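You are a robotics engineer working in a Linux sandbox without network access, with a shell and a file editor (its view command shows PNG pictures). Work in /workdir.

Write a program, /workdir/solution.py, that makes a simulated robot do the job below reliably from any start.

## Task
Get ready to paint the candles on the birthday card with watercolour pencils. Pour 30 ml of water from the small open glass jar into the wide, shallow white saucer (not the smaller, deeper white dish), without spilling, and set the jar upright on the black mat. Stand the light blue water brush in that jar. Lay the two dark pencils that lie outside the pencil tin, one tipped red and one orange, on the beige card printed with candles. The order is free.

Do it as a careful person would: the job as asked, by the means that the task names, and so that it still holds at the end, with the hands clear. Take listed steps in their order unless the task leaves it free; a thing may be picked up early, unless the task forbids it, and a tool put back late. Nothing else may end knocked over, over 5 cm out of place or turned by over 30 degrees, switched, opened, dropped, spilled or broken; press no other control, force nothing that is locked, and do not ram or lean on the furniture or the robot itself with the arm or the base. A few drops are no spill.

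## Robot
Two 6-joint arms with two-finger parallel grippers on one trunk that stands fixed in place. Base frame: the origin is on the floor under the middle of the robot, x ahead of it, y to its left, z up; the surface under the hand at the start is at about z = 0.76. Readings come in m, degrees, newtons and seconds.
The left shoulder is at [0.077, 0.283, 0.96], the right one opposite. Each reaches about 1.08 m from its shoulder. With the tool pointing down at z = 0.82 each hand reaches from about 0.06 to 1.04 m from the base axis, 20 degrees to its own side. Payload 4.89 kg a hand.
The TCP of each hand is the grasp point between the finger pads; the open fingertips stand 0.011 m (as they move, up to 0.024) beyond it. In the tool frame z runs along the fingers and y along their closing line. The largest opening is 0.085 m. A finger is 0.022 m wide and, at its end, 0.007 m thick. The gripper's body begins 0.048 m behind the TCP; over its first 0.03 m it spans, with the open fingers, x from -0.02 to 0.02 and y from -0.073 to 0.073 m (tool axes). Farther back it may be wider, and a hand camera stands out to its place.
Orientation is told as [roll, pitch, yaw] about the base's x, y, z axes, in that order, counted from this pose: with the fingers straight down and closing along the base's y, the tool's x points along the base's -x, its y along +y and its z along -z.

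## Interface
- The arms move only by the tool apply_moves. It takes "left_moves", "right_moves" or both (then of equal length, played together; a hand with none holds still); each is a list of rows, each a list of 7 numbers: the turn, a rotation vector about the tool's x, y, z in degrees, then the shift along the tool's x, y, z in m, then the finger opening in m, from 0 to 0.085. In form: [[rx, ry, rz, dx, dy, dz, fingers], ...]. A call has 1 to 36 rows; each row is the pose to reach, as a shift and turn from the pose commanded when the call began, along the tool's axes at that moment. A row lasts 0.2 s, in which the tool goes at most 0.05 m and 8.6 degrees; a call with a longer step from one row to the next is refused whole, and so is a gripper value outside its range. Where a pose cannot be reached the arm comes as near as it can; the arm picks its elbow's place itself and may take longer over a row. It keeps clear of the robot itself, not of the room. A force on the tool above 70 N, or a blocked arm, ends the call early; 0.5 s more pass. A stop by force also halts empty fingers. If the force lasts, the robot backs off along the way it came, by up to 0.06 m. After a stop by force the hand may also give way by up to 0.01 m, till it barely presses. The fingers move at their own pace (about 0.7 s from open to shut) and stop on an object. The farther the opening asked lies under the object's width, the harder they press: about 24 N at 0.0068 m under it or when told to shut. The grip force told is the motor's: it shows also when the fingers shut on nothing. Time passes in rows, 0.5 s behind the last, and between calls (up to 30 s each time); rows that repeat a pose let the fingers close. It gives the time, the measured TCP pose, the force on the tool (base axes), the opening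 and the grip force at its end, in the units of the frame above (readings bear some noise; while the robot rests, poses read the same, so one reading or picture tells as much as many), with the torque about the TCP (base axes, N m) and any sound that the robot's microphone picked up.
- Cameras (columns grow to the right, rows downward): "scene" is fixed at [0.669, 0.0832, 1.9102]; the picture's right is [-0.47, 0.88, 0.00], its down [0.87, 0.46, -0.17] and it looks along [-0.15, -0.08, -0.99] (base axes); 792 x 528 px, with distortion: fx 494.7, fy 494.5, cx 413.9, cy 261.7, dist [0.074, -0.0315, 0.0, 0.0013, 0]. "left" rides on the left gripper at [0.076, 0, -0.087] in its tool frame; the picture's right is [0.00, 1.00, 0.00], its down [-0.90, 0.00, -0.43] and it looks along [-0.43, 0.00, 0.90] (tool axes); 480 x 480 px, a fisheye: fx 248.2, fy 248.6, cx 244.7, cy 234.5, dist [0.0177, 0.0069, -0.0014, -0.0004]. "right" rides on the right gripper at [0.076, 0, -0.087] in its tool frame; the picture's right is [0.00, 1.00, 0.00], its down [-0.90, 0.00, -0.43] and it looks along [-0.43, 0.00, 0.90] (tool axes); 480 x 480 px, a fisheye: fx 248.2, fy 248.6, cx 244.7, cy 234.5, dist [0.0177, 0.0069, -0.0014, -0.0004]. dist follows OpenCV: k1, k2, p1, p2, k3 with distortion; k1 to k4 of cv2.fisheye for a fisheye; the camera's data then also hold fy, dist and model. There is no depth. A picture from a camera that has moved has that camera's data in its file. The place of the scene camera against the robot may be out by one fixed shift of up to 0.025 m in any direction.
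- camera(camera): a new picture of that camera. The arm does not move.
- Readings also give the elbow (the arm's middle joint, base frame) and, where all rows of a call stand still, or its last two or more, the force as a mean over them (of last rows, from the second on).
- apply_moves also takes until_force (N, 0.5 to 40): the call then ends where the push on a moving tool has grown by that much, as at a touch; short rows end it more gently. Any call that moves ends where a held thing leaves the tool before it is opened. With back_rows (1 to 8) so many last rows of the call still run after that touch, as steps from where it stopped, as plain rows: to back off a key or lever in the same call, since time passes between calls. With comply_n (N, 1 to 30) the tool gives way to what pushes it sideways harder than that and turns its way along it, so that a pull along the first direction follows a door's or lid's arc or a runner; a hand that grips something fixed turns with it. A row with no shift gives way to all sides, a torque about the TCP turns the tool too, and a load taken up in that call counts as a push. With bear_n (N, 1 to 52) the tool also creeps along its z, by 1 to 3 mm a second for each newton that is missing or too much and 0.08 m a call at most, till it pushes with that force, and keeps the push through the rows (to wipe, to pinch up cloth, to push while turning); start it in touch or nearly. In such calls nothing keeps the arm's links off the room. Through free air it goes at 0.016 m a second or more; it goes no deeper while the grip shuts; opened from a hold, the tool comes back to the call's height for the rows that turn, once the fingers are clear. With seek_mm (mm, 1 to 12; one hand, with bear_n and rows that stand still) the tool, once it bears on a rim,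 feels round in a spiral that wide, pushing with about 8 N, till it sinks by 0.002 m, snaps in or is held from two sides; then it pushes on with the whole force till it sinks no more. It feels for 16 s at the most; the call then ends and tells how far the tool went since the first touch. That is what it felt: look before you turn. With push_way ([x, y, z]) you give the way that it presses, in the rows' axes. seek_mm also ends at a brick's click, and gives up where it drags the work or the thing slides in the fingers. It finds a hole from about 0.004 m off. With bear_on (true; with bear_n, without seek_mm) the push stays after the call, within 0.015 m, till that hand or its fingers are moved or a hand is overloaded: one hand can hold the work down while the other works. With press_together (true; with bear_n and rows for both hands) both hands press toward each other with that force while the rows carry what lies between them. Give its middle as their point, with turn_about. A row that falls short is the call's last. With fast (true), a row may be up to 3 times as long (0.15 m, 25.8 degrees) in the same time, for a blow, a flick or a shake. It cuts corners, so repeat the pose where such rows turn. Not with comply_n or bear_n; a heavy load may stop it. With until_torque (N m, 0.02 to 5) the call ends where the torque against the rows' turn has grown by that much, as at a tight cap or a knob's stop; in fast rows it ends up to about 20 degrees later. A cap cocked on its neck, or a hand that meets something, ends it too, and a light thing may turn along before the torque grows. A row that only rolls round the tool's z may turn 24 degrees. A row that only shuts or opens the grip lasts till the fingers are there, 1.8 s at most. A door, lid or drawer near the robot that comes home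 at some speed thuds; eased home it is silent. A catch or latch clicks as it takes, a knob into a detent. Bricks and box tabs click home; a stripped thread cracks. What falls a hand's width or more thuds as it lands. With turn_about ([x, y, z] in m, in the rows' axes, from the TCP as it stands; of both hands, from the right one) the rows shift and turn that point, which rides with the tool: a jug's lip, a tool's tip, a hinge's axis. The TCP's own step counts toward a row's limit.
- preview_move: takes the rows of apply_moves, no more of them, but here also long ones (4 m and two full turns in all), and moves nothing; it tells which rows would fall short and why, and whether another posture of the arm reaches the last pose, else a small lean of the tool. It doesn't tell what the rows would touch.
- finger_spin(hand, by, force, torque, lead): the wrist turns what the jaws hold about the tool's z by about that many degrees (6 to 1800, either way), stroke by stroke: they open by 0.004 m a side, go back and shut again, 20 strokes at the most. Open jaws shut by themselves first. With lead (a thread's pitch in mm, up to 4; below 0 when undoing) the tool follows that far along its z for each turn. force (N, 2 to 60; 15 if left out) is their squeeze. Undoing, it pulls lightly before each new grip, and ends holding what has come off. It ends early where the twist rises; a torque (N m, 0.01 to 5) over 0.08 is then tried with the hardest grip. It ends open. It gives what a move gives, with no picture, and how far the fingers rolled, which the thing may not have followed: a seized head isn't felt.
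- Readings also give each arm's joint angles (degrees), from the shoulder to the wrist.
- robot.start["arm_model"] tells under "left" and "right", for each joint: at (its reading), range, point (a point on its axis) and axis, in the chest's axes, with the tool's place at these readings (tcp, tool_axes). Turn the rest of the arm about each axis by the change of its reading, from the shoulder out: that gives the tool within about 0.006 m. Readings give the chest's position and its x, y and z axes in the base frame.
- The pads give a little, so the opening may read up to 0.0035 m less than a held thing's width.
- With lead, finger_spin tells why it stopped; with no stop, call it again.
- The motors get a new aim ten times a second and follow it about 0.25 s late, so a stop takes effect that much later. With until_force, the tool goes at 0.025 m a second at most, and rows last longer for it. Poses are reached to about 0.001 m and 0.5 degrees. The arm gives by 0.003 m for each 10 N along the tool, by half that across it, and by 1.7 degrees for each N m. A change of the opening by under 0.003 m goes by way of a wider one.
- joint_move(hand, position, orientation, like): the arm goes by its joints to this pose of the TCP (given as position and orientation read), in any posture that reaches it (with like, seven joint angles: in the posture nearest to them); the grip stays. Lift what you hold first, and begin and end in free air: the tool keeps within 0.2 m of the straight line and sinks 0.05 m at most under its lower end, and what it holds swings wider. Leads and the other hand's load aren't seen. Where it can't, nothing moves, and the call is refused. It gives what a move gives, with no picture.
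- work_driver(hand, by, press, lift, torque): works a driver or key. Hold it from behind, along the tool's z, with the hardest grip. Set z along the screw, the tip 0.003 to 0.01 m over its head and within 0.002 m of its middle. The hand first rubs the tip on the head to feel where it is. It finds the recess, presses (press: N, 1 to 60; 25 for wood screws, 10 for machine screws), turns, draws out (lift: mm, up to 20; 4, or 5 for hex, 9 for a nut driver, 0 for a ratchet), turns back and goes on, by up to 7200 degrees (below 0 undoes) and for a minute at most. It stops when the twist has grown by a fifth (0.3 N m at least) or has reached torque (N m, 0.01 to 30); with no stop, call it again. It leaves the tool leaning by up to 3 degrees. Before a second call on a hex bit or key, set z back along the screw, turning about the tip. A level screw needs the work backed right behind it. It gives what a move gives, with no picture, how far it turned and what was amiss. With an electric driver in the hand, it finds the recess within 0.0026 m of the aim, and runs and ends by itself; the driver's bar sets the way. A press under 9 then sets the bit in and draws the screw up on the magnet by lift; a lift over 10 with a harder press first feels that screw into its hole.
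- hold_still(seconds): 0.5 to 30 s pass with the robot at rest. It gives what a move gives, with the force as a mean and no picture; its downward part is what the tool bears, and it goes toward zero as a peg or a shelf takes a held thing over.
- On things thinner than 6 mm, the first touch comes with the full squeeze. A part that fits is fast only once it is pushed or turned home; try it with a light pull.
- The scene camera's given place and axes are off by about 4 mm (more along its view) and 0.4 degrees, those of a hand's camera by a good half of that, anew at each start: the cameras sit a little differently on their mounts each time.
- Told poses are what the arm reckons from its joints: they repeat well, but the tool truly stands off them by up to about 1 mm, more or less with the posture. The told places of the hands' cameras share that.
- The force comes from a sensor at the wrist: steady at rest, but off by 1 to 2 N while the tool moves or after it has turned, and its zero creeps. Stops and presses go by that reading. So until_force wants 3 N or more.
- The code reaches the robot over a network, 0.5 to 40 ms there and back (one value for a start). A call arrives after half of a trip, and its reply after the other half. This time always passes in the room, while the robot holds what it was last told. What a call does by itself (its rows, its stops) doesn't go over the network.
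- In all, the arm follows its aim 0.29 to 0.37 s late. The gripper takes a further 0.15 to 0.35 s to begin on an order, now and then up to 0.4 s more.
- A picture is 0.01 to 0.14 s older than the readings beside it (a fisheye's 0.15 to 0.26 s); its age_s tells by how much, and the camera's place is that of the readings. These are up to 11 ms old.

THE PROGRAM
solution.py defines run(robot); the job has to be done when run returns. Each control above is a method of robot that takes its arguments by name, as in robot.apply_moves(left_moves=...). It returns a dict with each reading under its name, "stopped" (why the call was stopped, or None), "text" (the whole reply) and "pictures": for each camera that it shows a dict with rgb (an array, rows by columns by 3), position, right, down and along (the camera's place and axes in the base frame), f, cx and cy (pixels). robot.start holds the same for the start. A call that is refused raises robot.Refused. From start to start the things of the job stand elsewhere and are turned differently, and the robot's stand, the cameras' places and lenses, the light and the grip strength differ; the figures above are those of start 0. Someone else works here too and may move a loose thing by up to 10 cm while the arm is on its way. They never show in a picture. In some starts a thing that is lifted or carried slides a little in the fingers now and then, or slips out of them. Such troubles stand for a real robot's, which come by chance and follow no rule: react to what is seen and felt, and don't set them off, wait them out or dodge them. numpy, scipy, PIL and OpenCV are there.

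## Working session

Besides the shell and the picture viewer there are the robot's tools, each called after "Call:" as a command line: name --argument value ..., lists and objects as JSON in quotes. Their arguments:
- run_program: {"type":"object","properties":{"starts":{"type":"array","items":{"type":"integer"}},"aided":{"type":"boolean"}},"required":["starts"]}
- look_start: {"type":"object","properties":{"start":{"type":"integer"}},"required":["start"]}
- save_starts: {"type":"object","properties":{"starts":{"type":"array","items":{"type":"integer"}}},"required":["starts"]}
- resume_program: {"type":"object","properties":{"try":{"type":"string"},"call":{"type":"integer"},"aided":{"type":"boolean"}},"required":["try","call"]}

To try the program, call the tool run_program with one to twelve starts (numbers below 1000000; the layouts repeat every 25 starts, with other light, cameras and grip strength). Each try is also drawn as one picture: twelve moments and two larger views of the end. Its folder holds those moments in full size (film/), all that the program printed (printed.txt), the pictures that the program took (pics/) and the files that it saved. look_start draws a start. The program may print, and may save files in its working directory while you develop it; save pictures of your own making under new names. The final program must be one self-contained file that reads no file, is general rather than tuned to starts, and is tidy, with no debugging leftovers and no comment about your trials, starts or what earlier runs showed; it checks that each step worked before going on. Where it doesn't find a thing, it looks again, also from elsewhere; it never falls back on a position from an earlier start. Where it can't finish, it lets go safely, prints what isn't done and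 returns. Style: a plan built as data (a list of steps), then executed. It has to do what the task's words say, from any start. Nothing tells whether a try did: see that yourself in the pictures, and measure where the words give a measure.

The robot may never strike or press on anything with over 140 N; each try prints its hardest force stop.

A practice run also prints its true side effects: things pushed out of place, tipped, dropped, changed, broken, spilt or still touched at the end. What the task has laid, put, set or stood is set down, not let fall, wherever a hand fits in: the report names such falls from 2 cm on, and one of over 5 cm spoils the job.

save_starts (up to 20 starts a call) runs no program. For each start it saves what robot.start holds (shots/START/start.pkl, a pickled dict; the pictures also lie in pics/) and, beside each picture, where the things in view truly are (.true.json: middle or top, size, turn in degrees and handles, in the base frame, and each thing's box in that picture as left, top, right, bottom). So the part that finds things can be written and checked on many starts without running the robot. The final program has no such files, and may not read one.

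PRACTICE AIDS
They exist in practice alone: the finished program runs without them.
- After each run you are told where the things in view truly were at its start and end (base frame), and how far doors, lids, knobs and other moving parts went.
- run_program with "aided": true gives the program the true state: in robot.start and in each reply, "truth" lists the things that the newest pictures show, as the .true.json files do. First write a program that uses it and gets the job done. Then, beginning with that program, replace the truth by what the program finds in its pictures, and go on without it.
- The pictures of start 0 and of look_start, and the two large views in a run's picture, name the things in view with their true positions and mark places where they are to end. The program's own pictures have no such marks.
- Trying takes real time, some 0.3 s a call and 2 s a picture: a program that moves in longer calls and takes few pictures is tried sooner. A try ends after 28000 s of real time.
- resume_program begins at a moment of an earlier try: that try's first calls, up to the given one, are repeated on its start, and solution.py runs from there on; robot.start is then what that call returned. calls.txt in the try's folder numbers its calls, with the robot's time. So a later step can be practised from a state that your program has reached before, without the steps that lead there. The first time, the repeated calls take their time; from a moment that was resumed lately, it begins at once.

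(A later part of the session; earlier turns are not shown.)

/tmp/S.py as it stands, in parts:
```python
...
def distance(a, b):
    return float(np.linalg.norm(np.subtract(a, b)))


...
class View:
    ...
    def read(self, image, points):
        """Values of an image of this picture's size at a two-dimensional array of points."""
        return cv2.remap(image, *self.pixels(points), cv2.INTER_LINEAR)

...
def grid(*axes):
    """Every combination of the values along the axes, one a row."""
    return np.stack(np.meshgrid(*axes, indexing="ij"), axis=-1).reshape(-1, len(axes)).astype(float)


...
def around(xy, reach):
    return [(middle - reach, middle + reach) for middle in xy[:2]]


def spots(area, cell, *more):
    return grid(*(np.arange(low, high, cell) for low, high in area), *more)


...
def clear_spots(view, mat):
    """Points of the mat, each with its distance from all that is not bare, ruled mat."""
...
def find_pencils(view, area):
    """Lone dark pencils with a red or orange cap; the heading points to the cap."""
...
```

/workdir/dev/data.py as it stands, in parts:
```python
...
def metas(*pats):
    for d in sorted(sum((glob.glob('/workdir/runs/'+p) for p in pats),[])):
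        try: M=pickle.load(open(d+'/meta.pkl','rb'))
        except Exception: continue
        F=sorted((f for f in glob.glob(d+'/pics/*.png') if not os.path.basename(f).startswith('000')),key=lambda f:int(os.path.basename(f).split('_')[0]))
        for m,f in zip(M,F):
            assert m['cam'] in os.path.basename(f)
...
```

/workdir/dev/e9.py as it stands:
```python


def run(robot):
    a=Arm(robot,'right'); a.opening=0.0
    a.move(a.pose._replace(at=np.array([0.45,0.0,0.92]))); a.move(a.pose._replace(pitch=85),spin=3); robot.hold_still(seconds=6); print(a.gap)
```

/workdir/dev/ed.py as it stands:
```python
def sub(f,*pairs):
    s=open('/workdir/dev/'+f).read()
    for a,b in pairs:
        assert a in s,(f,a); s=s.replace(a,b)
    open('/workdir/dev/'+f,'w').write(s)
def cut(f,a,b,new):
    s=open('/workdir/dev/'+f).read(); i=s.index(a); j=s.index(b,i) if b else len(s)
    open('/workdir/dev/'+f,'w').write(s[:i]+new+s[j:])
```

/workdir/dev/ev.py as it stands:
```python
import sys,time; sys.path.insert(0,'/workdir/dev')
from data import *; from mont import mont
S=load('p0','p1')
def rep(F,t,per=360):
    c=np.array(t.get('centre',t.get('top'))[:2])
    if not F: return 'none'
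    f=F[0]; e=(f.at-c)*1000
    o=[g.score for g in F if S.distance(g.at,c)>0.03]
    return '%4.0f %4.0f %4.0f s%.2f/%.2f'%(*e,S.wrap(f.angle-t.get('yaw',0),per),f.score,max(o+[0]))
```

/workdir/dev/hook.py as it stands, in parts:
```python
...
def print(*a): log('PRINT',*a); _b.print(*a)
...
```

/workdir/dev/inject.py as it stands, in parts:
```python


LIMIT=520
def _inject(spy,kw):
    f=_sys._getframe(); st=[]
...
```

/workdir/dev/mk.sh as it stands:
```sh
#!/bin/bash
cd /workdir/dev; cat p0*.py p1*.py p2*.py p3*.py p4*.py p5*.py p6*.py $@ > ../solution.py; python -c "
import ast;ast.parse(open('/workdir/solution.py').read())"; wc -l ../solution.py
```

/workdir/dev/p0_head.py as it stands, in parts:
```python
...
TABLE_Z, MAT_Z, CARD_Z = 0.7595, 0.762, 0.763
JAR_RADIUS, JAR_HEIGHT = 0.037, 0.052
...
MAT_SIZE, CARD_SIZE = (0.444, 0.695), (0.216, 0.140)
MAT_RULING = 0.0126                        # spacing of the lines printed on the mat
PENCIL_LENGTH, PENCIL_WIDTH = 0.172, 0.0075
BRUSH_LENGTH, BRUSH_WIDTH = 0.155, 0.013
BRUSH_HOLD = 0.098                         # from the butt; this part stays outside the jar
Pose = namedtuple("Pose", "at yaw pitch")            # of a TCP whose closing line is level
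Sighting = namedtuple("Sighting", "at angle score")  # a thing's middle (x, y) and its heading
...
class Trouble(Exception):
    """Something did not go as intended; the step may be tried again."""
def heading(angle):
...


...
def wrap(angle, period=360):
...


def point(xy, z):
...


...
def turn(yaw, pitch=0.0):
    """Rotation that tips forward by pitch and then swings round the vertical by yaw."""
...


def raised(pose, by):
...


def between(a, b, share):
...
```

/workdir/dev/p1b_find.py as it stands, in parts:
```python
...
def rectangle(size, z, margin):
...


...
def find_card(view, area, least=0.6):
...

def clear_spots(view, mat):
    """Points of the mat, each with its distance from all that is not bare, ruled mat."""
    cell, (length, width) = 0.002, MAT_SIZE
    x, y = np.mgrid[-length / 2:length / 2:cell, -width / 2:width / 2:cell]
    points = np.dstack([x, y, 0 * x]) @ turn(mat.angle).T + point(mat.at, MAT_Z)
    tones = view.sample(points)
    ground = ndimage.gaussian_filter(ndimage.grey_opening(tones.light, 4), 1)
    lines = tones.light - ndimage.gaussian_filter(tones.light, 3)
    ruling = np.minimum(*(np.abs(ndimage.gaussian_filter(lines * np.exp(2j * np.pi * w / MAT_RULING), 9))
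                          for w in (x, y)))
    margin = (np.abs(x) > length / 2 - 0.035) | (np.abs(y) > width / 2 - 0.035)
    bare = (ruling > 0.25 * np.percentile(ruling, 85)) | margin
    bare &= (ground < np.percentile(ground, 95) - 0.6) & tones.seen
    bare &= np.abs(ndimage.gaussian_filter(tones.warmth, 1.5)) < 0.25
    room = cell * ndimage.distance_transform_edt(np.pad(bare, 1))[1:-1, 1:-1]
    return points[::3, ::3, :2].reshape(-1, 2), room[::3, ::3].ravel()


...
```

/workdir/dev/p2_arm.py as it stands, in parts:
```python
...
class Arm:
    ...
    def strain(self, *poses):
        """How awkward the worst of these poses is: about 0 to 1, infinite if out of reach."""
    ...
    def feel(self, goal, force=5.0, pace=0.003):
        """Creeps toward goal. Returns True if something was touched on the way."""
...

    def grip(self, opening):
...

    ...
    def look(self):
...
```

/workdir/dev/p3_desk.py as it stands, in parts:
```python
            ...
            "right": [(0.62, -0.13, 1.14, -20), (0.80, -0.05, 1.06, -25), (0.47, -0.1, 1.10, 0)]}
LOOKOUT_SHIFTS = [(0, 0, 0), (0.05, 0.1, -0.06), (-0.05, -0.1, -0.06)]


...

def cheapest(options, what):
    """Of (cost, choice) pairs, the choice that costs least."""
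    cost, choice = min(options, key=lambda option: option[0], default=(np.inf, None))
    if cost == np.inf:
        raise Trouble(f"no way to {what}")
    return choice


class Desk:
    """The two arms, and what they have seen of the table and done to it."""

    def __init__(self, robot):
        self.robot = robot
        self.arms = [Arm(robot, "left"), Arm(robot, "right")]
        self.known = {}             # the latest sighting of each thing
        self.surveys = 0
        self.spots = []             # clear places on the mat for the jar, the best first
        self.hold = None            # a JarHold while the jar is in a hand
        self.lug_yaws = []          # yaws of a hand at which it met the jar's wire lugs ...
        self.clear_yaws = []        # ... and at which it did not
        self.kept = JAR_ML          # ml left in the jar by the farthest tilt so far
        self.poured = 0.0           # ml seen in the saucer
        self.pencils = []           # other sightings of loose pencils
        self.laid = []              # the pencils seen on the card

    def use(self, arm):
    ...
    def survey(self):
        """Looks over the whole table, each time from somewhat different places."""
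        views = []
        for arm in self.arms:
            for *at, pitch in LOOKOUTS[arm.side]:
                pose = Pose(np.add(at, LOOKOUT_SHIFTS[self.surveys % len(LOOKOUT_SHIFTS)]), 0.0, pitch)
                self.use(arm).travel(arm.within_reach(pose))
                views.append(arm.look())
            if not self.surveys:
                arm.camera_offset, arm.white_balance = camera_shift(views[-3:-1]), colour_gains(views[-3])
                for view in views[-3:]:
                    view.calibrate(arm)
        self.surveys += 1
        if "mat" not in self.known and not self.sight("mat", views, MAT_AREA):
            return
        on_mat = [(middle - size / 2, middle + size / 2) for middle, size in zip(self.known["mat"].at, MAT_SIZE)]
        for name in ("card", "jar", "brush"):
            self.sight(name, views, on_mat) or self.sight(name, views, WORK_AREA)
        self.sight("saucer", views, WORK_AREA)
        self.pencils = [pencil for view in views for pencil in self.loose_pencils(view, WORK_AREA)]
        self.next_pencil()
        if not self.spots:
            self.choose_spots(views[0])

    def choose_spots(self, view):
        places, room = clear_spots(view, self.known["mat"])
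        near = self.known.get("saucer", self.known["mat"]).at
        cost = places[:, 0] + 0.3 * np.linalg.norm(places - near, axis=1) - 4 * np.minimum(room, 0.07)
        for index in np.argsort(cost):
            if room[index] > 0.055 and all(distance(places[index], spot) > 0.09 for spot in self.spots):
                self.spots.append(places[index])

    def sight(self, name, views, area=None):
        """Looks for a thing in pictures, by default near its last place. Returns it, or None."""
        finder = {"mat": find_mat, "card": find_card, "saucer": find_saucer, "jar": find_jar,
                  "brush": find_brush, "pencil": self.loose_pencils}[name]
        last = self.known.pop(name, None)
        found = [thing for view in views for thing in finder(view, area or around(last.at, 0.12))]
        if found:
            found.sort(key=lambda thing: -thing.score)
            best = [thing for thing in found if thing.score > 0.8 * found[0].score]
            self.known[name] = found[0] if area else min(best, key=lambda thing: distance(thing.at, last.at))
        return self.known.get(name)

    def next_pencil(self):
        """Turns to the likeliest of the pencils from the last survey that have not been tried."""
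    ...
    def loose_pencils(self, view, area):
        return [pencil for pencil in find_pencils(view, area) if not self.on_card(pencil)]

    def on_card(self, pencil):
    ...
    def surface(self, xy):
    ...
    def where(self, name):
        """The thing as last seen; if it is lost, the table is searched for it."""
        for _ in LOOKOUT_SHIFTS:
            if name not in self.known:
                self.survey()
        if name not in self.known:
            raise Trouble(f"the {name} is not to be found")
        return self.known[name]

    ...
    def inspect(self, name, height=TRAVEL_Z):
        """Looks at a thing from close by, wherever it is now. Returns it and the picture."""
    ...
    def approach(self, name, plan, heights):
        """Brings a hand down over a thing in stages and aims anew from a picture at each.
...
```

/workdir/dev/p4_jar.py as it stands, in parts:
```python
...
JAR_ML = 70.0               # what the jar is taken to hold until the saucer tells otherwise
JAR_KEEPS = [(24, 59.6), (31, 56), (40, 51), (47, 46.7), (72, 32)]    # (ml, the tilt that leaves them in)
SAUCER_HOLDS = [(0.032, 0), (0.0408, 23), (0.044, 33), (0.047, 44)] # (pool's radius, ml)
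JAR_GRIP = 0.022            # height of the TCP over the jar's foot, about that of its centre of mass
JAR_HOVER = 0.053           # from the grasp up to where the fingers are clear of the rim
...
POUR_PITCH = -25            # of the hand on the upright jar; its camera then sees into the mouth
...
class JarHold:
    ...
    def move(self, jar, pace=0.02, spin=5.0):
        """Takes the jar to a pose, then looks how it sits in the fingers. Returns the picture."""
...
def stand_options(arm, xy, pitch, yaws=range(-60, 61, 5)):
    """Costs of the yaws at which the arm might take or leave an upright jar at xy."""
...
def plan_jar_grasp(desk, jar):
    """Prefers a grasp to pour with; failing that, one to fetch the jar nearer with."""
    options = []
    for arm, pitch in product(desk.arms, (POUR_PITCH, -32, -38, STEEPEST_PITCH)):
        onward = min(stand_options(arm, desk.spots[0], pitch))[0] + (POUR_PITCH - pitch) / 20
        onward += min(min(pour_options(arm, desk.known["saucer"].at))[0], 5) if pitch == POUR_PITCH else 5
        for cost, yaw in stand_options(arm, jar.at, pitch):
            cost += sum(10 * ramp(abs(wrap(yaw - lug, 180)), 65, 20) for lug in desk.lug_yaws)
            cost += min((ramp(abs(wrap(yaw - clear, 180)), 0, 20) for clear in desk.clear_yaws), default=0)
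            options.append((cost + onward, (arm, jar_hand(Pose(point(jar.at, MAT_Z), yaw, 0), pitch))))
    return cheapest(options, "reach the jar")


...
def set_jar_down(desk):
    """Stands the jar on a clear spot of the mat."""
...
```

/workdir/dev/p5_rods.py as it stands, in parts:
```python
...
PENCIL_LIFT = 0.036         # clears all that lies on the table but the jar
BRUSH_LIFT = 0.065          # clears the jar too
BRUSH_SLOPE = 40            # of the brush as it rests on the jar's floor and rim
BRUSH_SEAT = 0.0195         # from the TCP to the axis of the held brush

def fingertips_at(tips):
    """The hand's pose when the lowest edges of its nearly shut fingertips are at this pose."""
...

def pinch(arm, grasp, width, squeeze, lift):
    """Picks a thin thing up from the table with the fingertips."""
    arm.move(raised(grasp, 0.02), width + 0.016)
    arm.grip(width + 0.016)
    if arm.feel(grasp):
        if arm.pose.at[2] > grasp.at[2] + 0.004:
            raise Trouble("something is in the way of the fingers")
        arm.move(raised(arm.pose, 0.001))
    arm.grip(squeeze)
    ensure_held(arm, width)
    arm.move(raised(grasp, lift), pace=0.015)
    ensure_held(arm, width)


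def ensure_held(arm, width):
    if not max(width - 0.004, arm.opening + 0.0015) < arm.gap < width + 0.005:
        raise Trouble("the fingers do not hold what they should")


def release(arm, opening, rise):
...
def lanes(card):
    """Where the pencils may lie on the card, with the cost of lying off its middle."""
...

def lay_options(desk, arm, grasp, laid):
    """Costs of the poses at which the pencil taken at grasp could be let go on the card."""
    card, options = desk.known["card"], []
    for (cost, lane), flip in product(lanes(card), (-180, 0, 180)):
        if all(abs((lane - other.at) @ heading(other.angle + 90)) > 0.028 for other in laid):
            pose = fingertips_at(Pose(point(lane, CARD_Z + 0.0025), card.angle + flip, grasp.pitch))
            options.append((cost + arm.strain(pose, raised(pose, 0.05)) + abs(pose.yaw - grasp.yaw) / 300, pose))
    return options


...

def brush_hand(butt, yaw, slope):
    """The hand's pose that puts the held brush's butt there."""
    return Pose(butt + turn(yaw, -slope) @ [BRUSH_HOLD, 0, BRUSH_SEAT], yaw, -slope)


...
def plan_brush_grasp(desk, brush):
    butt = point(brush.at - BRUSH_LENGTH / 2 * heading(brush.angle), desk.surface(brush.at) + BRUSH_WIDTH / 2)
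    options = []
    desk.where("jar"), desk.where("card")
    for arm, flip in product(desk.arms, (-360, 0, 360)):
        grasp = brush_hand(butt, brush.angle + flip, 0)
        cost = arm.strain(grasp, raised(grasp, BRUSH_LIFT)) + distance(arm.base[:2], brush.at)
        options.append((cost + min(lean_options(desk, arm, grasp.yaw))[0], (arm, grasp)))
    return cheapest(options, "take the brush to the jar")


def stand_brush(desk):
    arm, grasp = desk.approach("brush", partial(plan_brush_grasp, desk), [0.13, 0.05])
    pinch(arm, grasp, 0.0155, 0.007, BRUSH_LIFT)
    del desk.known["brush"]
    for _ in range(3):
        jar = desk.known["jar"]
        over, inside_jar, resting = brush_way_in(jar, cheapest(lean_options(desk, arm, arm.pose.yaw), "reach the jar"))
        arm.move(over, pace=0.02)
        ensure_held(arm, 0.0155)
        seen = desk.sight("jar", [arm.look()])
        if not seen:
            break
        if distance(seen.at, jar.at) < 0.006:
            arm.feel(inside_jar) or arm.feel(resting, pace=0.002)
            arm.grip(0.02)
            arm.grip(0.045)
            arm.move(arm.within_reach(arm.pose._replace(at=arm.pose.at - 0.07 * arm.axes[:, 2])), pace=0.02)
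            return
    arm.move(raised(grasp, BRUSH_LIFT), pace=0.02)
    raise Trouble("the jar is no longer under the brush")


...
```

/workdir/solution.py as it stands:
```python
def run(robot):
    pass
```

```bash
cd /workdir/dev; cat > t.py <<'E'
from ev import *
for m,v in views(S,(m for m in metas('017_start12') if m['n'] in (154,156,170,346,348,336,340))):
    T=m['truth']['orange pencil']; c=np.array(T['centre'][:2])
    print(m['id'],[(round(1000*S.distance(f.at,c)),round(f.angle),round(f.score,2)) for f in S.find_pencils(v,S.around(c,0.12))])
for d in sorted(glob.glob('/workdir/runs/01[1237]*')):
    M=[m for m in metas(os.path.basename(d))][:6]; T=M[-1]['truth']; B={}
    for m,v in views(S,M):
        for f in S.find_pencils(v,[(0.15, 1.15), (-0.55, 0.75)]):
            k=next((n for n in ('scarlet pencil','orange pencil') if S.distance(f.at,T[n]['centre'][:2])<0.025),'false'); B.setdefault(k,[]).append(round(f.score,2))
    print(d[-11:],{k[:3]:sorted(x)[::-1][:2] for k,x in sorted(B.items())})
E
python t.py; python - <<'E'
import pickle
from data import *
for m in metas('017_start3'):
    if m['n'] in (197,210): print(m['reading']['left_position'],m['truth']['scarlet pencil'],m['truth']['birthday card'])
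E
```

```text
017s12:154 []
017s12:156 []
017s12:170 []
017s12:336 []
017s12:340 []
017s12:346 [(1, -142, 0.44)]
017s12:348 [(3, -143, 0.49)]
/011_start1 {'fal': [0.45, 0.38], 'ora': [1.0, 0.98], 'sca': [1.0, 0.98]}
011_start10 {'fal': [0.45, 0.44], 'ora': [0.99, 0.94], 'sca': [1.0, 0.97]}
011_start16 {'fal': [0.38], 'ora': [0.97, 0.96], 'sca': [0.99, 0.99]}
011_start17 {'fal': [0.48, 0.4], 'ora': [1.0], 'sca': [0.98, 0.96]}
/011_start2 {'fal': [0.41, 0.36], 'ora': [0.99, 0.96], 'sca': [0.99, 0.9]}
/011_start4 {'fal': [0.55, 0.52], 'ora': [0.99], 'sca': [1.0]}
012_start28 {'fal': [0.44, 0.38], 'ora': [1.0, 0.42], 'sca': [1.0, 0.99]}
012_start31 {'fal': [0.47, 0.44], 'ora': [0.99, 0.99], 'sca': [0.99, 0.98]}
012_start36 {'fal': [0.54, 0.42], 'ora': [1.0, 0.99], 'sca': [1.0]}
012_start37 {'fal': [0.42, 0.41], 'ora': [0.99, 0.98], 'sca': [1.0, 0.89]}
012_start38 {'ora': [0.99, 0.98], 'sca': [1.0, 0.96]}
012_start43 {'fal': [0.5, 0.44], 'ora': [1.0, 0.99], 'sca': [0.99]}
013_start28 {'fal': [0.41, 0.4], 'ora': [1.0, 0.41], 'sca': [1.0, 0.99]}
013_start31 {'fal': [0.46, 0.45], 'ora': [0.99, 0.99], 'sca': [0.99, 0.97]}
013_start36 {'fal': [0.51, 0.44], 'ora': [0.99, 0.99], 'sca': [1.0]}
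013_start37 {'fal': [0.5, 0.38], 'ora': [1.0, 0.98], 'sca': [1.0, 0.88]}
013_start38 {'ora': [0.99, 0.97], 'sca': [1.0, 0.96]}
013_start43 {'fal': [0.49, 0.44], 'ora': [1.0, 0.97], 'sca': [0.99]}
017_start11 {'fal': [0.51, 0.39], 'ora': [1.0, 0.97], 'sca': [1.0]}
017_start12 {'fal': [0.39, 0.37], 'ora': [0.98, 0.97], 'sca': [0.98, 0.87]}
017_start13 {'ora': [0.99, 0.98], 'sca': [1.0, 0.99]}
017_start14 {'fal': [0.43, 0.38], 'ora': [0.99, 0.99], 'sca': [1.0, 0.91]}
017_start18 {'fal': [0.68, 0.68], 'ora': [1.0, 0.96], 'sca': [0.98]}
017_start19 {'fal': [0.69, 0.45], 'ora': [0.99, 0.99], 'sca': [0.97, 0.93]}
/017_start3 {'fal': [0.59, 0.53], 'ora': [1.0, 0.4], 'sca': [1.0, 1.0]}
/017_start6 {'fal': [0.5, 0.47], 'ora': [1.0, 1.0], 'sca': [1.0, 0.99]}
[0.8106, 0.0769, 0.8357] {'name': 'scarlet pencil', 'centre': [0.852, 0.064, 0.767], 'size': [0.171, 0.008, 0.008], 'yaw': -170.0, 'tilt': 9, 'foot_top_z': [0.762, 0.771]} {'name': 'birthday card', 'centre': [0.85, 0.085, 0.763], 'corners': [[0.969, 0.036, 0.763], [0.943, 0.173, 0.763], [0.731, 0.133, 0.763], [0.757, -0.004, 0.763]], 'top_z': 0.763, 'own_corners': [[0.731, 0.133, 0.763], [0.757, -0.004, 0.763], [0.969, 0.036, 0.763], [0.943, 0.173, 0.763]], 'lies_open': 1.0}
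[0.8095, 0.0758, 0.8363] {'name': 'scarlet pencil', 'centre': [0.852, 0.064, 0.767], 'size': [0.171, 0.008, 0.008], 'yaw': -170.0, 'tilt': 16, 'foot_top_z': [0.762, 0.772]} {'name': 'birthday card', 'centre': [0.85, 0.085, 0.763], 'corners': [[0.969, 0.036, 0.763], [0.943, 0.173, 0.763], [0.731, 0.133, 0.763], [0.757, -0.004, 0.763]], 'top_z': 0.763, 'own_corners': [[0.731, 0.133, 0.763], [0.757, -0.004, 0.763], [0.969, 0.036, 0.763], [0.943, 0.173, 0.763]], 'lies_open': 1.0}
```

```bash
cd /workdir/dev; cat > t.py <<'E'
from ev import *
I=[]
for d,n in (('017_start3',3),('017_start3',299),('017_start6',3),('017_start19',3),('017_start12',3),('011_start16',3),('011_start17',3),('017_start13',3)):
    M=[m for m in metas(d) if m['n']>=n-1][:1]
    for m,v in views(S,M):
        mat=S.Sighting(np.array(m['truth']['craft mat']['top'][:2]),0,1)
        p,room=S.clear_spots(v,mat); nx=74; R=room.reshape(nx,-1)
        x,y=np.mgrid[-0.222:0.222:0.002,-0.3475:0.3475:0.002]
        im=v.read(v.rgb,np.dstack([x+mat.at[0],y+mat.at[1],0*x+0.762])).clip(0,255).astype(np.uint8)
        R=cv2.resize(R,im.shape[1::-1]); im[R<=0.001,0]=200; im[R>0.045,2]=220; im[R>0.055,1]=220
        I.append(im)
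cv2.imwrite('/workdir/v/m.png',np.vstack([np.hstack(I[:4]),np.hstack(I[4:])])[...,::-1])
E
python t.py
```

```text
(no output)
```

View /workdir/v/m.png

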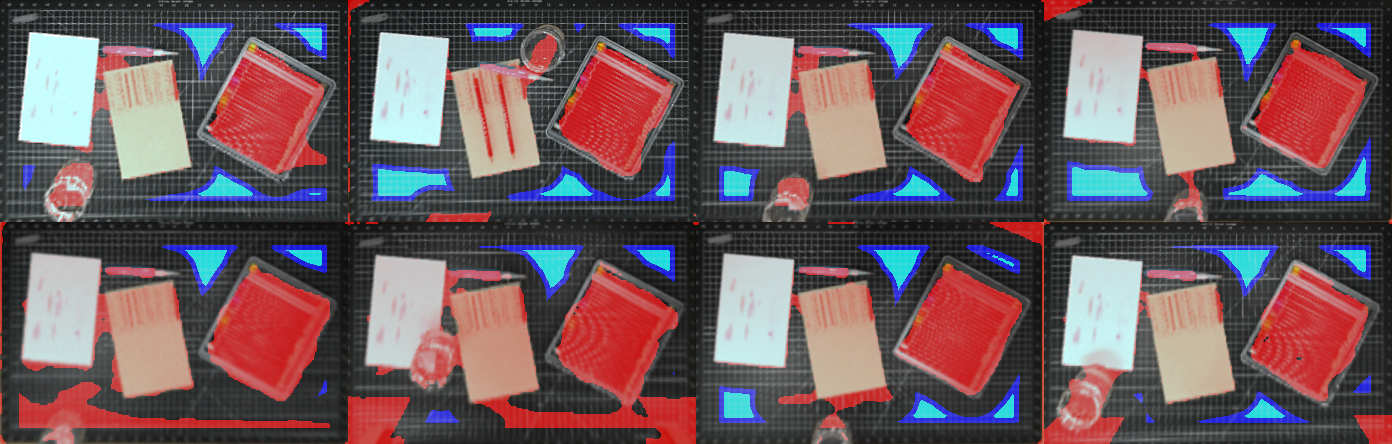

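```bash
cd /workdir/dev && python - <<'E'
from ed import *
sub('p1b_find.py',
('''def clear_spots(view, mat):
    """Points of the mat, each with its distance from all that is not bare, ruled mat."""
    cell, (length, width) = 0.002, MAT_SIZE
    x, y = np.mgrid[-length / 2:length / 2:cell, -width / 2:width / 2:cell]
''','''def bare_mat(view, mat):
    """A grid of points on the mat, and whether each shows bare, ruled mat."""
    length, width = MAT_SIZE
    x, y = np.mgrid[-length / 2:length / 2:MAT_CELL, -width / 2:width / 2:MAT_CELL]
'''),
('''    room = cell * ndimage.distance_transform_edt(np.pad(bare, 1))[1:-1, 1:-1]
    return points[::3, ::3, :2].reshape(-1, 2), room[::3, ::3].ravel()
''','''    return points[..., :2], bare
'''))
sub('p0_head.py',('''PENCIL_LENGTH, PENCIL_WIDTH =''','''MAT_CELL = 0.002                           # spacing of the map that is kept of the mat
PENCIL_LENGTH, PENCIL_WIDTH ='''))
sub('p3_desk.py',
('''LOOKOUT_SHIFTS = [(0, 0, 0), (0.05, 0.1, -0.06), (-0.05, -0.1, -0.06)]
''','''LOOKOUT_SHIFTS = [(0, 0, 0), (-0.05, -0.1, -0.06), (0.05, 0.1, -0.06)]
HAND_SIZE = (0.044, 0.135)                  # of a pinching hand, up to the height of the jar
'''),
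('''def cheapest(options''','''def clearance(places, middle, angle, size):
    """How far places lie outside a rectangle."""
    offsets = np.abs((places - middle[:2]) @ turn(angle)[:2, :2])
    return np.linalg.norm(np.maximum(offsets - np.divide(size, 2), 0), axis=-1)


def cheapest(options'''),
('''        self.spots = []             # clear places''','''        self.mat_points = None      # a grid on the mat ...
        self.bare = False           # ... and which of its points have been seen bare
        self.spots = []             # clear places'''),
('''        self.laid = []              # the pencils seen on the card
''','''        self.fallen = None          # about where a pencil last slipped out of the fingers
        self.laid = []              # the pencils seen on the card
'''),
('''        if not self.spots:
            self.choose_spots(views[0])
''','''        self.mat_points, bare = bare_mat(views[0], self.known["mat"])
        self.bare = self.bare | bare
        self.choose_spots()
'''),
('''        return [pencil for pencil in find_pencils(view, area) if not self.on_card(pencil)]
''','''        """A faint sighting counts only where a pencil has fallen; it shows poorly on the dark mat."""
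        def credible(pencil):
            return pencil.score > 0.8 or (self.fallen and distance(pencil.at, self.fallen.at) < 0.1
                                          and abs(wrap(pencil.angle - self.fallen.angle, 180)) < 25)

        return [pencil for pencil in find_pencils(view, area) if credible(pencil) and not self.on_card(pencil)]
'''))
cut('p3_desk.py','    def choose_spots','    def sight','''    def choose_spots(self):
        """Ranks places for the jar: roomy, near the saucer, and clear of a hand at brush or pencil."""
        places = self.mat_points[::3, ::3].reshape(-1, 2)
        room = MAT_CELL * ndimage.distance_transform_edt(np.pad(self.bare, 1))[1:-1:3, 1:-1:3].ravel()
        rods = [(pencil, PENCIL_LENGTH, 0.0) for pencil in [self.known.get("pencil"), *self.pencils]]
        for rod, length, hold in rods + [(self.known.get("brush"), BRUSH_LENGTH, BRUSH_HOLD - BRUSH_LENGTH / 2)]:
            if rod:
                room = np.minimum(room, clearance(places, rod.at, rod.angle, (length, 0)))
                room = np.minimum(room, clearance(places, rod.at + hold * heading(rod.angle), rod.angle, HAND_SIZE))
        near = self.known.get("saucer", self.known["mat"]).at
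        cost = places[:, 0] + 0.3 * np.linalg.norm(places - near, axis=1) - 4 * np.minimum(room, 0.07)
        self.spots = []
        for index in np.argsort(cost):
            if room[index] > 0.055 and all(distance(places[index], spot) > 0.09 for spot in self.spots):
                self.spots.append(places[index])

''')
sub('p4_jar.py',
('''        onward = min(stand_options(arm, desk.spots[0], pitch))[0] + (POUR_PITCH - pitch) / 20
''','''        spots = [min(stand_options(arm, spot, pitch))[0] + rank for rank, spot in enumerate(desk.spots[:3])]
        onward = min(spots, default=np.inf) + (POUR_PITCH - pitch) / 20
'''))
cut('p5_rods.py','def pinch(','def ensure_held','''def meets_jar(desk, pose):
    return clearance(desk.known["jar"].at, pose.at, pose.yaw, HAND_SIZE) < JAR_RADIUS + 0.01


def pinch(desk, name, plan, width, squeeze, lift):
    """Picks a thin thing up with the fingertips, after moving the jar aside if that is too close.
    Returns the arm and the pose at which it took hold."""
    arm, grasp = desk.approach(name, partial(plan, desk), [0.13, 0.05])
    if meets_jar(desk, grasp):
        desk.choose_spots()
        set_jar_down(desk)
        arm, grasp = desk.approach(name, partial(plan, desk), [0.13, 0.05])
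    if meets_jar(desk, grasp):
        raise Trouble(f"the jar stands too close to the {name}")
    arm.move(raised(grasp, 0.05), width + 0.016)
    arm.grip(width + 0.016)
    if arm.feel(raised(grasp, 0.003), pace=0.004):
        raise Trouble(f"something lies in the way to the {name}")
    arm.move(grasp)
    arm.grip(squeeze)
    ensure_held(arm, width)
    arm.move(raised(grasp, lift), pace=0.015)
    ensure_held(arm, width)
    return arm, grasp


''')
cut('p5_rods.py','def lay_options','def brush_hand','''def lay_options(desk, arm, grasp):
    """Costs of the poses at which the pencil taken at grasp could be let go on the card."""
    card, options = desk.known["card"], []
    for (cost, lane), flip in product(lanes(card), (-180, 0, 180)):
        pose = fingertips_at(Pose(point(lane, CARD_Z + 0.0025), card.angle + flip, grasp.pitch))
        free = all(abs((lane - other.at) @ heading(other.angle + 90)) > 0.028 for other in desk.laid)
        if free and not meets_jar(desk, pose):
            options.append((cost + arm.strain(pose, raised(pose, 0.05)) + abs(pose.yaw - grasp.yaw) / 300, pose))
    return options


def plan_pencil_grasp(desk, pencil):
    options = []
    for arm, flip, pitch in product(desk.arms, (-360, -180, 0, 180, 360), (0, -10, -20, -30)):
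        grasp = fingertips_at(Pose(point(pencil.at, desk.surface(pencil.at) + 0.0005), pencil.angle + flip, pitch))
        cost = arm.strain(grasp, raised(grasp, 0.05)) - pitch / 15 + distance(arm.base[:2], pencil.at)
        options += [(cost + onward, (arm, grasp)) for onward, _ in lay_options(desk, arm, grasp)]
    return cheapest(options, "take the pencil to the card")


def way_round(arm, goal, jar):
    """The shortest way, with one bend at most, that keeps a held pencil clear of the jar."""
    options = []
    for x, y, part in grid(*[np.arange(-0.3, 0.31, 0.05)] * 2, [0.5, 0, 1]):
        bend = between(arm.pose, goal, part)._replace(at=(arm.pose.at + goal.at) / 2 + [x, y, 0])
        way = [between(a, b, k / 12) for a, b in ((arm.pose, bend), (bend, goal)) for k in range(1, 13)]
        gaps = np.array([clearance(jar.at, pose.at, pose.yaw, (PENCIL_LENGTH, 0)) for pose in way]) - JAR_RADIUS
        length = distance(arm.pose.at, bend.at) + distance(bend.at, goal.at) + 0.02 * np.hypot(x, y)
        options.append((length + 0.02 * abs(part - 0.5) + 30 * np.maximum(0.035 - gaps, 0).sum(), way))
    for _, way in sorted(options, key=lambda option: option[0]):
        if arm.strain(*way) < np.inf:
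            return [way[11], goal]
    raise Trouble("no way to carry the pencil to the card")


def carry_pencil(desk, arm):
    """Takes the held pencil to the card, wherever that is now, and lowers it."""
    for _ in range(3):
        card, goal = desk.known["card"], cheapest(lay_options(desk, arm, arm.pose), "reach the card")
        for pose in way_round(arm, goal._replace(at=point(goal.at, arm.pose.at[2])), desk.known["jar"]):
            arm.move(pose, pace=0.03)
            ensure_held(arm, PENCIL_WIDTH)
        seen = find_card(arm.look(), around(card.at, 0.12), least=0.25)
        if not seen or distance(seen[0].at, card.at) < 0.012:
            break
        desk.known["card"] = seen[0]
    arm.feel(goal)
    ensure_held(arm, PENCIL_WIDTH)


def lay_pencil(desk):
    arm, _ = pinch(desk, "pencil", plan_pencil_grasp, PENCIL_WIDTH, 0.0, PENCIL_LIFT)
    try:
        carry_pencil(desk, arm)
    except Trouble:
        desk.known["pencil"] = desk.fallen = Sighting(arm.pose.at[:2], wrap(arm.pose.yaw), 0.0)
        raise
    release(arm, PENCIL_WIDTH + 0.016, 0.04)
    desk.fallen = None
    desk.next_pencil()


def pencils_on_card(desk):
    card, view = desk.inspect("card", height=0.96)
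    desk.laid = [pencil for pencil in find_pencils(view, around(card.at, 0.1))
                 if pencil.score > 0.6 and desk.on_card(pencil)]
    return len(desk.laid)


''')
sub('p5_rods.py',('''    arm, grasp = desk.approach("brush", partial(plan_brush_grasp, desk), [0.13, 0.05])
    pinch(arm, grasp, 0.0155, 0.007, BRUSH_LIFT)
''','''    arm, grasp = pinch(desk, "brush", plan_brush_grasp, BRUSH_GIRTH, 0.007, BRUSH_LIFT)
'''),('ensure_held(arm, 0.0155)','ensure_held(arm, BRUSH_GIRTH)'),
('''    desk.where("jar"), desk.where("card")
''',''),
('''BRUSH_SEAT = 0.0195 ''','''BRUSH_GIRTH = 0.0155        # the widest that the fingers find its oval barrel
BRUSH_SEAT = 0.0195 '''))
E
grep -n 'known\[' p*.py | cut -c1-140; grep -h "left_finger_gap" -r /dev/null; python - <<'E'
import sys; sys.path.insert(0,'/workdir/dev')
from data import *
print([(m['id'],m['reading'][m['cam']+'_finger_gap']) for m in metas('010*','011*','017*') if m['tag'] in('stand_brush',)])
print([(m['reading'][m['cam']+'_finger_gap']) for m in metas('010*','011*','017*') if m['tag'] in('lay_pencil',)])
E
```

```text
p3_desk.py:72:        on_mat = [(middle - size / 2, middle + size / 2) for middle, size in zip(self.known["mat"].at, MAT_SIZE)]
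p3_desk.py:78:        self.mat_points, bare = bare_mat(views[0], self.known["mat"])
p3_desk.py:91:        near = self.known.get("saucer", self.known["mat"]).at
p3_desk.py:107:            self.known[name] = found[0] if area else min(best, key=lambda thing: distance(thing.at, last.at))
p3_desk.py:114:            best = self.known["pencil"] = max(self.pencils, key=lambda pencil: pencil.score)
p3_desk.py:127:        return "card" in self.known and all(inside(end, self.known["card"], CARD_SIZE) for end in ends)
p3_desk.py:139:        return self.known[name]
p3_desk.py:158:                return self.known[name], view
p4_jar.py:94:        onward += min(min(pour_options(arm, desk.known["saucer"].at))[0], 5) if pitch == POUR_PITCH else 5
p4_jar.py:116:        other_side = plan_jar_grasp(desk, desk.known["jar"])[1].yaw
p4_jar.py:145:    desk.known["jar"] = Sighting(hold.pose.at[:2], 0.0, 0.0)
p4_jar.py:172:        saucer = desk.known["saucer"]
p4_jar.py:180:        desk.known["saucer"] = seen[0]
p5_rods.py:17:    return clearance(desk.known["jar"].at, pose.at, pose.yaw, HAND_SIZE) < JAR_RADIUS + 0.01
p5_rods.py:59:    card, options = desk.known["card"], []
p5_rods.py:95:        card, goal = desk.known["card"], cheapest(lay_options(desk, arm, arm.pose), "reach the card")
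p5_rods.py:96:        for pose in way_round(arm, goal._replace(at=point(goal.at, arm.pose.at[2])), desk.known["jar"]):
p5_rods.py:102:        desk.known["card"] = seen[0]
p5_rods.py:112:        desk.known["pencil"] = desk.fallen = Sighting(arm.pose.at[:2], wrap(arm.pose.yaw), 0.0)
p5_rods.py:140:    jar, options = desk.known["jar"], []
p5_rods.py:142:        over_card = ramp(abs(wrap(lean - bearing(desk.known["card"].at - jar.at))), 90, 0)
p5_rods.py:159:    del desk.known["brush"]
p5_rods.py:161:        jar = desk.known["jar"]
[('010s9:159', 0.0152), ('010s9:161', 0.0152), ('011s1:150', 0.0157), ('011s1:152', 0.0157), ('011s10:139', 0.0155), ('011s10:141', 0.0155), ('011s16:147', 0.0151), ('011s16:149', 0.0143), ('011s17:154', 0.0151), ('011s17:156', 0.0151), ('011s2:156', 0.015), ('011s2:158', 0.015), ('011s4:147', 0.0151), ('011s4:149', 0.0151), ('017s13:343', 0.0144), ('017s14:251', 0.0149), ('017s18:300', 0.0154), ('017s19:234', 0.0184), ('017s19:269', 0.0152), ('017s3:385', 0.0151)]
[0.0074, 0.0074, 0.0076, 0.0076, 0.0077, 0.0077, 0.0076, 0.0076, 0.0076, 0.0076, 0.0077, 0.0077, 0.0075, 0.0075, 0.0076, 0.0074, 0.0074, 0.0074, 0.0076, 0.0076, 0.0077, 0.0077, 0.0076, 0.0076, 0.0076, 0.0076, 0.0077]
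```

```bash
cd /workdir/dev && python - <<'E'
from ed import *
sub('p3_desk.py',('''class Desk:
''','''class Known(dict):
    """The latest sighting of each thing."""

    def __missing__(self, name):
        raise Trouble(f"the {name} is not to be found")


class Desk:
'''),('''        self.known = {}             # the latest sighting of each thing
''','''        self.known = Known()
'''),('''        if name not in self.known:
            raise Trouble(f"the {name} is not to be found")
        return self.known[name]''','''        return self.known[name]'''))
sub('p5_rods.py',('''    Returns the arm and the pose at which it took hold."""
''','''    Returns the arm and the pose at which it took hold."""
    for landmark in ("jar", "card"):
        desk.where(landmark)
'''),('''BRUSH_GIRTH = 0.0155        # the widest that the fingers find its oval barrel
''','''BRUSH_GIRTH = 0.015         # of its barrel between the fingers
'''),('arm.gap < width + 0.005','arm.gap < width + 0.0025'))
sub('inject.py',("'lay_pencil'","'carry_pencil'"))
E
grep "hold tip_jar" ../runs/017_start12/log.txt ../runs/017_start13/log.txt ../runs/017_start11/log.txt| cut -c9-120; ./mk.sh e9.py
```

```text
017_start12/log.txt: 47  74.5  131   hold tip_jar [ 2. -0.  3.] tilt 15 hand 14.8 gap 0.0737 y4 p-10
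017_start12/log.txt: 49  78.0  149   hold tip_jar [2. 0. 3.] tilt 30 hand 29.7 gap 0.0737 y4 p5
017_start12/log.txt: 51  81.4  169   hold tip_jar [3. 0. 3.] tilt 40 hand 40.2 gap 0.0737 y4 p15
017_start12/log.txt: 53  84.9  197   hold tip_jar [2. 0. 4.] tilt 45 hand 45.3 gap 0.0737 y5 p21
017_start12/log.txt: 55  88.3  222   hold tip_jar [2. 0. 4.] tilt 50 hand 50.4 gap 0.0737 y5 p26
017_start12/log.txt: 59  94.5  270   hold tip_jar [2. 0. 4.] tilt 46 hand 46.0 gap 0.0737 y5 p21
017_start12/log.txt: 61  97.4  297   hold tip_jar [ 2. -0.  4.] tilt 33 hand 32.8 gap 0.0737 y5 p8
017_start12/log.txt: 63 100.1  320   hold tip_jar [2. 1. 3.] tilt 17 hand 16.7 gap 0.0737 y4 p-8
017_start12/log.txt: 65 102.8  336   hold tip_jar [ 2. -0.  4.] tilt 0 hand 0.4 gap 0.0737 y5 p-24
017_start13/log.txt: 43  70.6  125   hold tip_jar [-2.  0.  5.] tilt 15 hand 14.9 gap 0.0737 y-1 p-10
017_start13/log.txt: 45  74.1  141   hold tip_jar [-2.  0.  5.] tilt 30 hand 29.8 gap 0.0737 y-0 p5
017_start13/log.txt: 47  77.7  162   hold tip_jar [-1.  1.  5.] tilt 41 hand 40.2 gap 0.0737 y-1 p15
017_start13/log.txt: 49  81.2  187   hold tip_jar [-1.  1.  5.] tilt 46 hand 45.7 gap 0.0737 y-1 p21
017_start13/log.txt: 51  84.7  216   hold tip_jar [-0. -0.  5.] tilt 52 hand 51.2 gap 0.0737 y-0 p26
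017_start13/log.txt: 55  91.2  271   hold tip_jar [-0.  0.  5.] tilt 47 hand 46.6 gap 0.0737 y-0 p22
017_start13/log.txt: 57  94.3  298   hold tip_jar [-1.  1.  5.] tilt 34 hand 33.5 gap 0.0737 y-0 p9
017_start13/log.txt: 59  97.0  324   hold tip_jar [-1.  0.  5.] tilt 18 hand 17.2 gap 0.0737 y-0 p-8
017_start13/log.txt: 61  99.7  340   hold tip_jar [-2. -0.  5.] tilt 1 hand 0.4 gap 0.0737 y-0 p-25
017_start11/log.txt: 60 100.8  177   hold tip_jar [ 1. -0.  5.] tilt 16 hand 15.3 gap 0.0736 y22 p-10
017_start11/log.txt: 62 104.3  195   hold tip_jar [0. 0. 4.] tilt 31 hand 30.3 gap 0.0736 y22 p5
017_start11/log.txt: 64 107.8  217   hold tip_jar [0. 0. 5.] tilt 41 hand 40.7 gap 0.0736 y22 p16
017_start11/log.txt: 66 111.2  245   hold tip_jar [ 1. -0.  5.] tilt 46 hand 46.0 gap 0.0736 y22 p21
017_start11/log.txt: 68 114.7  276   hold tip_jar [ 1. -0.  5.] tilt 51 hand 51.1 gap 0.0736 y22 p26
017_start11/log.txt: 72 121.0  338   hold tip_jar [1. 0. 4.] tilt 47 hand 46.3 gap 0.0736 y22 p21
017_start11/log.txt: 74 124.0  369   hold tip_jar [ 0. -0.  4.] tilt 34 hand 33.7 gap 0.0736 y22 p9
017_start11/log.txt: 76 126.7  393   hold tip_jar [ 1. -1.  4.] tilt 17 hand 17.3 gap 0.0736 y22 p-8
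017_start11/log.txt: 78 129.2  412   hold tip_jar [ 0. -1.  5.] tilt 0 hand 0.2 gap 0.0736 y22 p-25
1321 ../solution.py
```

Call:
resume_program --try "017_start13" --call 61

```text
start 13: the program ran to its end; ended at 123 s after 4 calls; force stops 0; side effects: water jar tipped; spilled 36 ml or g; water jar is still touched; something was spilt; picture: runs/020_start13/film.png
truly, at the start (base frame, m): water jar middle [0.972, -0.1, 0.788], turned -16.0 degrees; mixing saucer middle [0.725, -0.29, 0.768], turned -90.0 degrees; craft mat top [0.888, 0.137, 0.762], turned -90.0 degrees; water brush middle [0.762, 0.072, 0.769], turned -91.0 degrees; scarlet pencil middle [0.474, 0.273, 0.763], turned -7.0 degrees; birthday card middle [0.9, 0.085, 0.763], its own corners [[0.781, 0.133, 0.763], [0.807, -0.004, 0.763], [1.019, 0.036, 0.763], [0.993, 0.173, 0.763]], 100% lying open; orange pencil middle [0.618, -0.27, 0.763], turned -108.0 degrees; brush cap middle [0.7, -0.157, 0.768], turned 10.0 degrees; sponge middle [0.71, -0.42, 0.776]; lemon pencil middle [0.788, 0.364, 0.769], turned -119.0 degrees; yellow pencil middle [0.795, 0.359, 0.769], turned -119.0 degrees; cherry pencil middle [0.817, 0.347, 0.769], turned -119.0 degrees; magenta pencil middle [0.824, 0.343, 0.769], turned -119.0 degrees; crimson pencil middle [0.831, 0.34, 0.769], turned -119.0 degrees; violet pencil middle [0.838, 0.334, 0.769], turned -119.0 degrees; indigo pencil middle [0.845, 0.331, 0.769], turned -119.0 degrees
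truly, at the end (base frame, m): water jar middle [0.455, 0.0, 0.919], turned -123.0 degrees; mixing saucer middle [0.725, -0.29, 0.768], turned -90.0 degrees; craft mat top [0.888, 0.137, 0.762], turned -90.0 degrees; water brush middle [0.762, 0.072, 0.769], turned -91.0 degrees; scarlet pencil middle [0.474, 0.273, 0.763], turned -7.0 degrees; birthday card middle [0.9, 0.085, 0.763], its own corners [[0.781, 0.133, 0.763], [0.807, -0.004, 0.763], [1.019, 0.036, 0.763], [0.993, 0.173, 0.763]], 100% lying open; orange pencil middle [0.618, -0.27, 0.763], turned -108.0 degrees; brush cap middle [0.7, -0.157, 0.768], turned 10.0 degrees; scrap paper middle [0.841, -0.092, 0.763], its own corners [[0.74, -0.013, 0.763], [0.727, -0.152, 0.763], [0.942, -0.171, 0.763], [0.955, -0.032, 0.763]], 100% lying open
truly, parts that move: heat tool switch slides from 0 (shut) to 12 (open) mm: 0 at the start, 0 to 0 on the way, 0 at the end; small spray bottle trigger turns from 0 (shut) to 20 (open) degrees: -0 at the start, -0 to -0 on the way, -0 at the end
0.0733
```

Call:
resume_program --try "017_start12" --call 65

```text
start 12: the program ran to its end; ended at 125 s after 4 calls; force stops 0; side effects: water jar tipped; spilled 41 ml or g; water jar is still touched; something was spilt; picture: runs/021_start12/film.png
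truly, at the start (base frame, m): water jar middle [0.976, -0.027, 0.788], turned 79.0 degrees; mixing saucer middle [0.625, -0.24, 0.768], turned -90.0 degrees; craft mat top [0.788, 0.187, 0.762], turned -90.0 degrees; water brush middle [0.662, 0.123, 0.769], turned -82.0 degrees; scarlet pencil middle [0.455, 0.367, 0.763], turned 16.0 degrees; birthday card middle [0.8, 0.135, 0.763], its own corners [[0.681, 0.184, 0.763], [0.707, 0.046, 0.763], [0.919, 0.086, 0.763], [0.893, 0.223, 0.763]], 100% lying open; orange pencil middle [0.46, 0.089, 0.763], turned 82.0 degrees; brush cap middle [0.6, -0.107, 0.768], turned 10.0 degrees; lemon pencil middle [0.688, 0.414, 0.769], turned -119.0 degrees; yellow pencil middle [0.695, 0.41, 0.769], turned -119.0 degrees; cherry pencil middle [0.717, 0.397, 0.769], turned -119.0 degrees; magenta pencil middle [0.724, 0.393, 0.769], turned -119.0 degrees; crimson pencil middle [0.731, 0.39, 0.769], turned -119.0 degrees; sponge middle [0.61, -0.37, 0.776]; violet pencil middle [0.738, 0.385, 0.769], turned -119.0 degrees; indigo pencil middle [0.745, 0.381, 0.769], turned -119.0 degrees
truly, at the end (base frame, m): water jar middle [0.452, 0.001, 0.914], turned 105.0 degrees; mixing saucer middle [0.625, -0.24, 0.768], turned -90.0 degrees; craft mat top [0.788, 0.187, 0.762], turned -90.0 degrees; water brush middle [0.662, 0.123, 0.769], turned -82.0 degrees; scarlet pencil middle [0.455, 0.367, 0.763], turned 16.0 degrees; birthday card middle [0.8, 0.135, 0.763], its own corners [[0.681, 0.184, 0.763], [0.707, 0.046, 0.763], [0.919, 0.086, 0.763], [0.893, 0.223, 0.763]], 100% lying open; orange pencil middle [0.46, 0.089, 0.763], turned 82.0 degrees; brush cap middle [0.6, -0.107, 0.768], turned 10.0 degrees; scrap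 paper middle [0.741, -0.042, 0.763], its own corners [[0.64, 0.038, 0.763], [0.627, -0.102, 0.763], [0.843, -0.121, 0.763], [0.855, 0.018, 0.763]], 100% lying open; craft mat middle [0.788, 0.187, 0.761], turned -90.0 degrees; sponge middle [0.61, -0.37, 0.776]; lemon pencil middle [0.688, 0.414, 0.769], turned -119.0 degrees; pencil tin lid middle [0.675, 0.665, 0.763], turned -86.0 degrees; yellow pencil middle [0.695, 0.41, 0.769], turned -119.0 degrees
truly, parts that move: small spray bottle trigger turns from 0 (shut) to 20 (open) degrees: -0 at the start, -0 to -0 on the way, -0 at the end; heat tool switch slides from 0 (shut) to 12 (open) mm: 0 at the start, 0 to 0 on the way, 0 at the end
0.0729
```

```bash
cd /workdir/dev && python - <<'E'
from ed import *
cut('p4_jar.py','JAR_KEEPS =','JAR_GRIP =','''JAR_KEEPS = [(24, 59), (30.5, 55), (40, 50.3), (47, 46), (72, 32)]      # ml, the tilt that leaves them in
SAUCER_HOLDS = [(0.032, 0), (0.0408, 23.5), (0.043, 30), (0.047, 41)]   # the pool's radius, ml
''')
E
./mk.sh hook.py inject.py
```

```text
1395 ../solution.py
```

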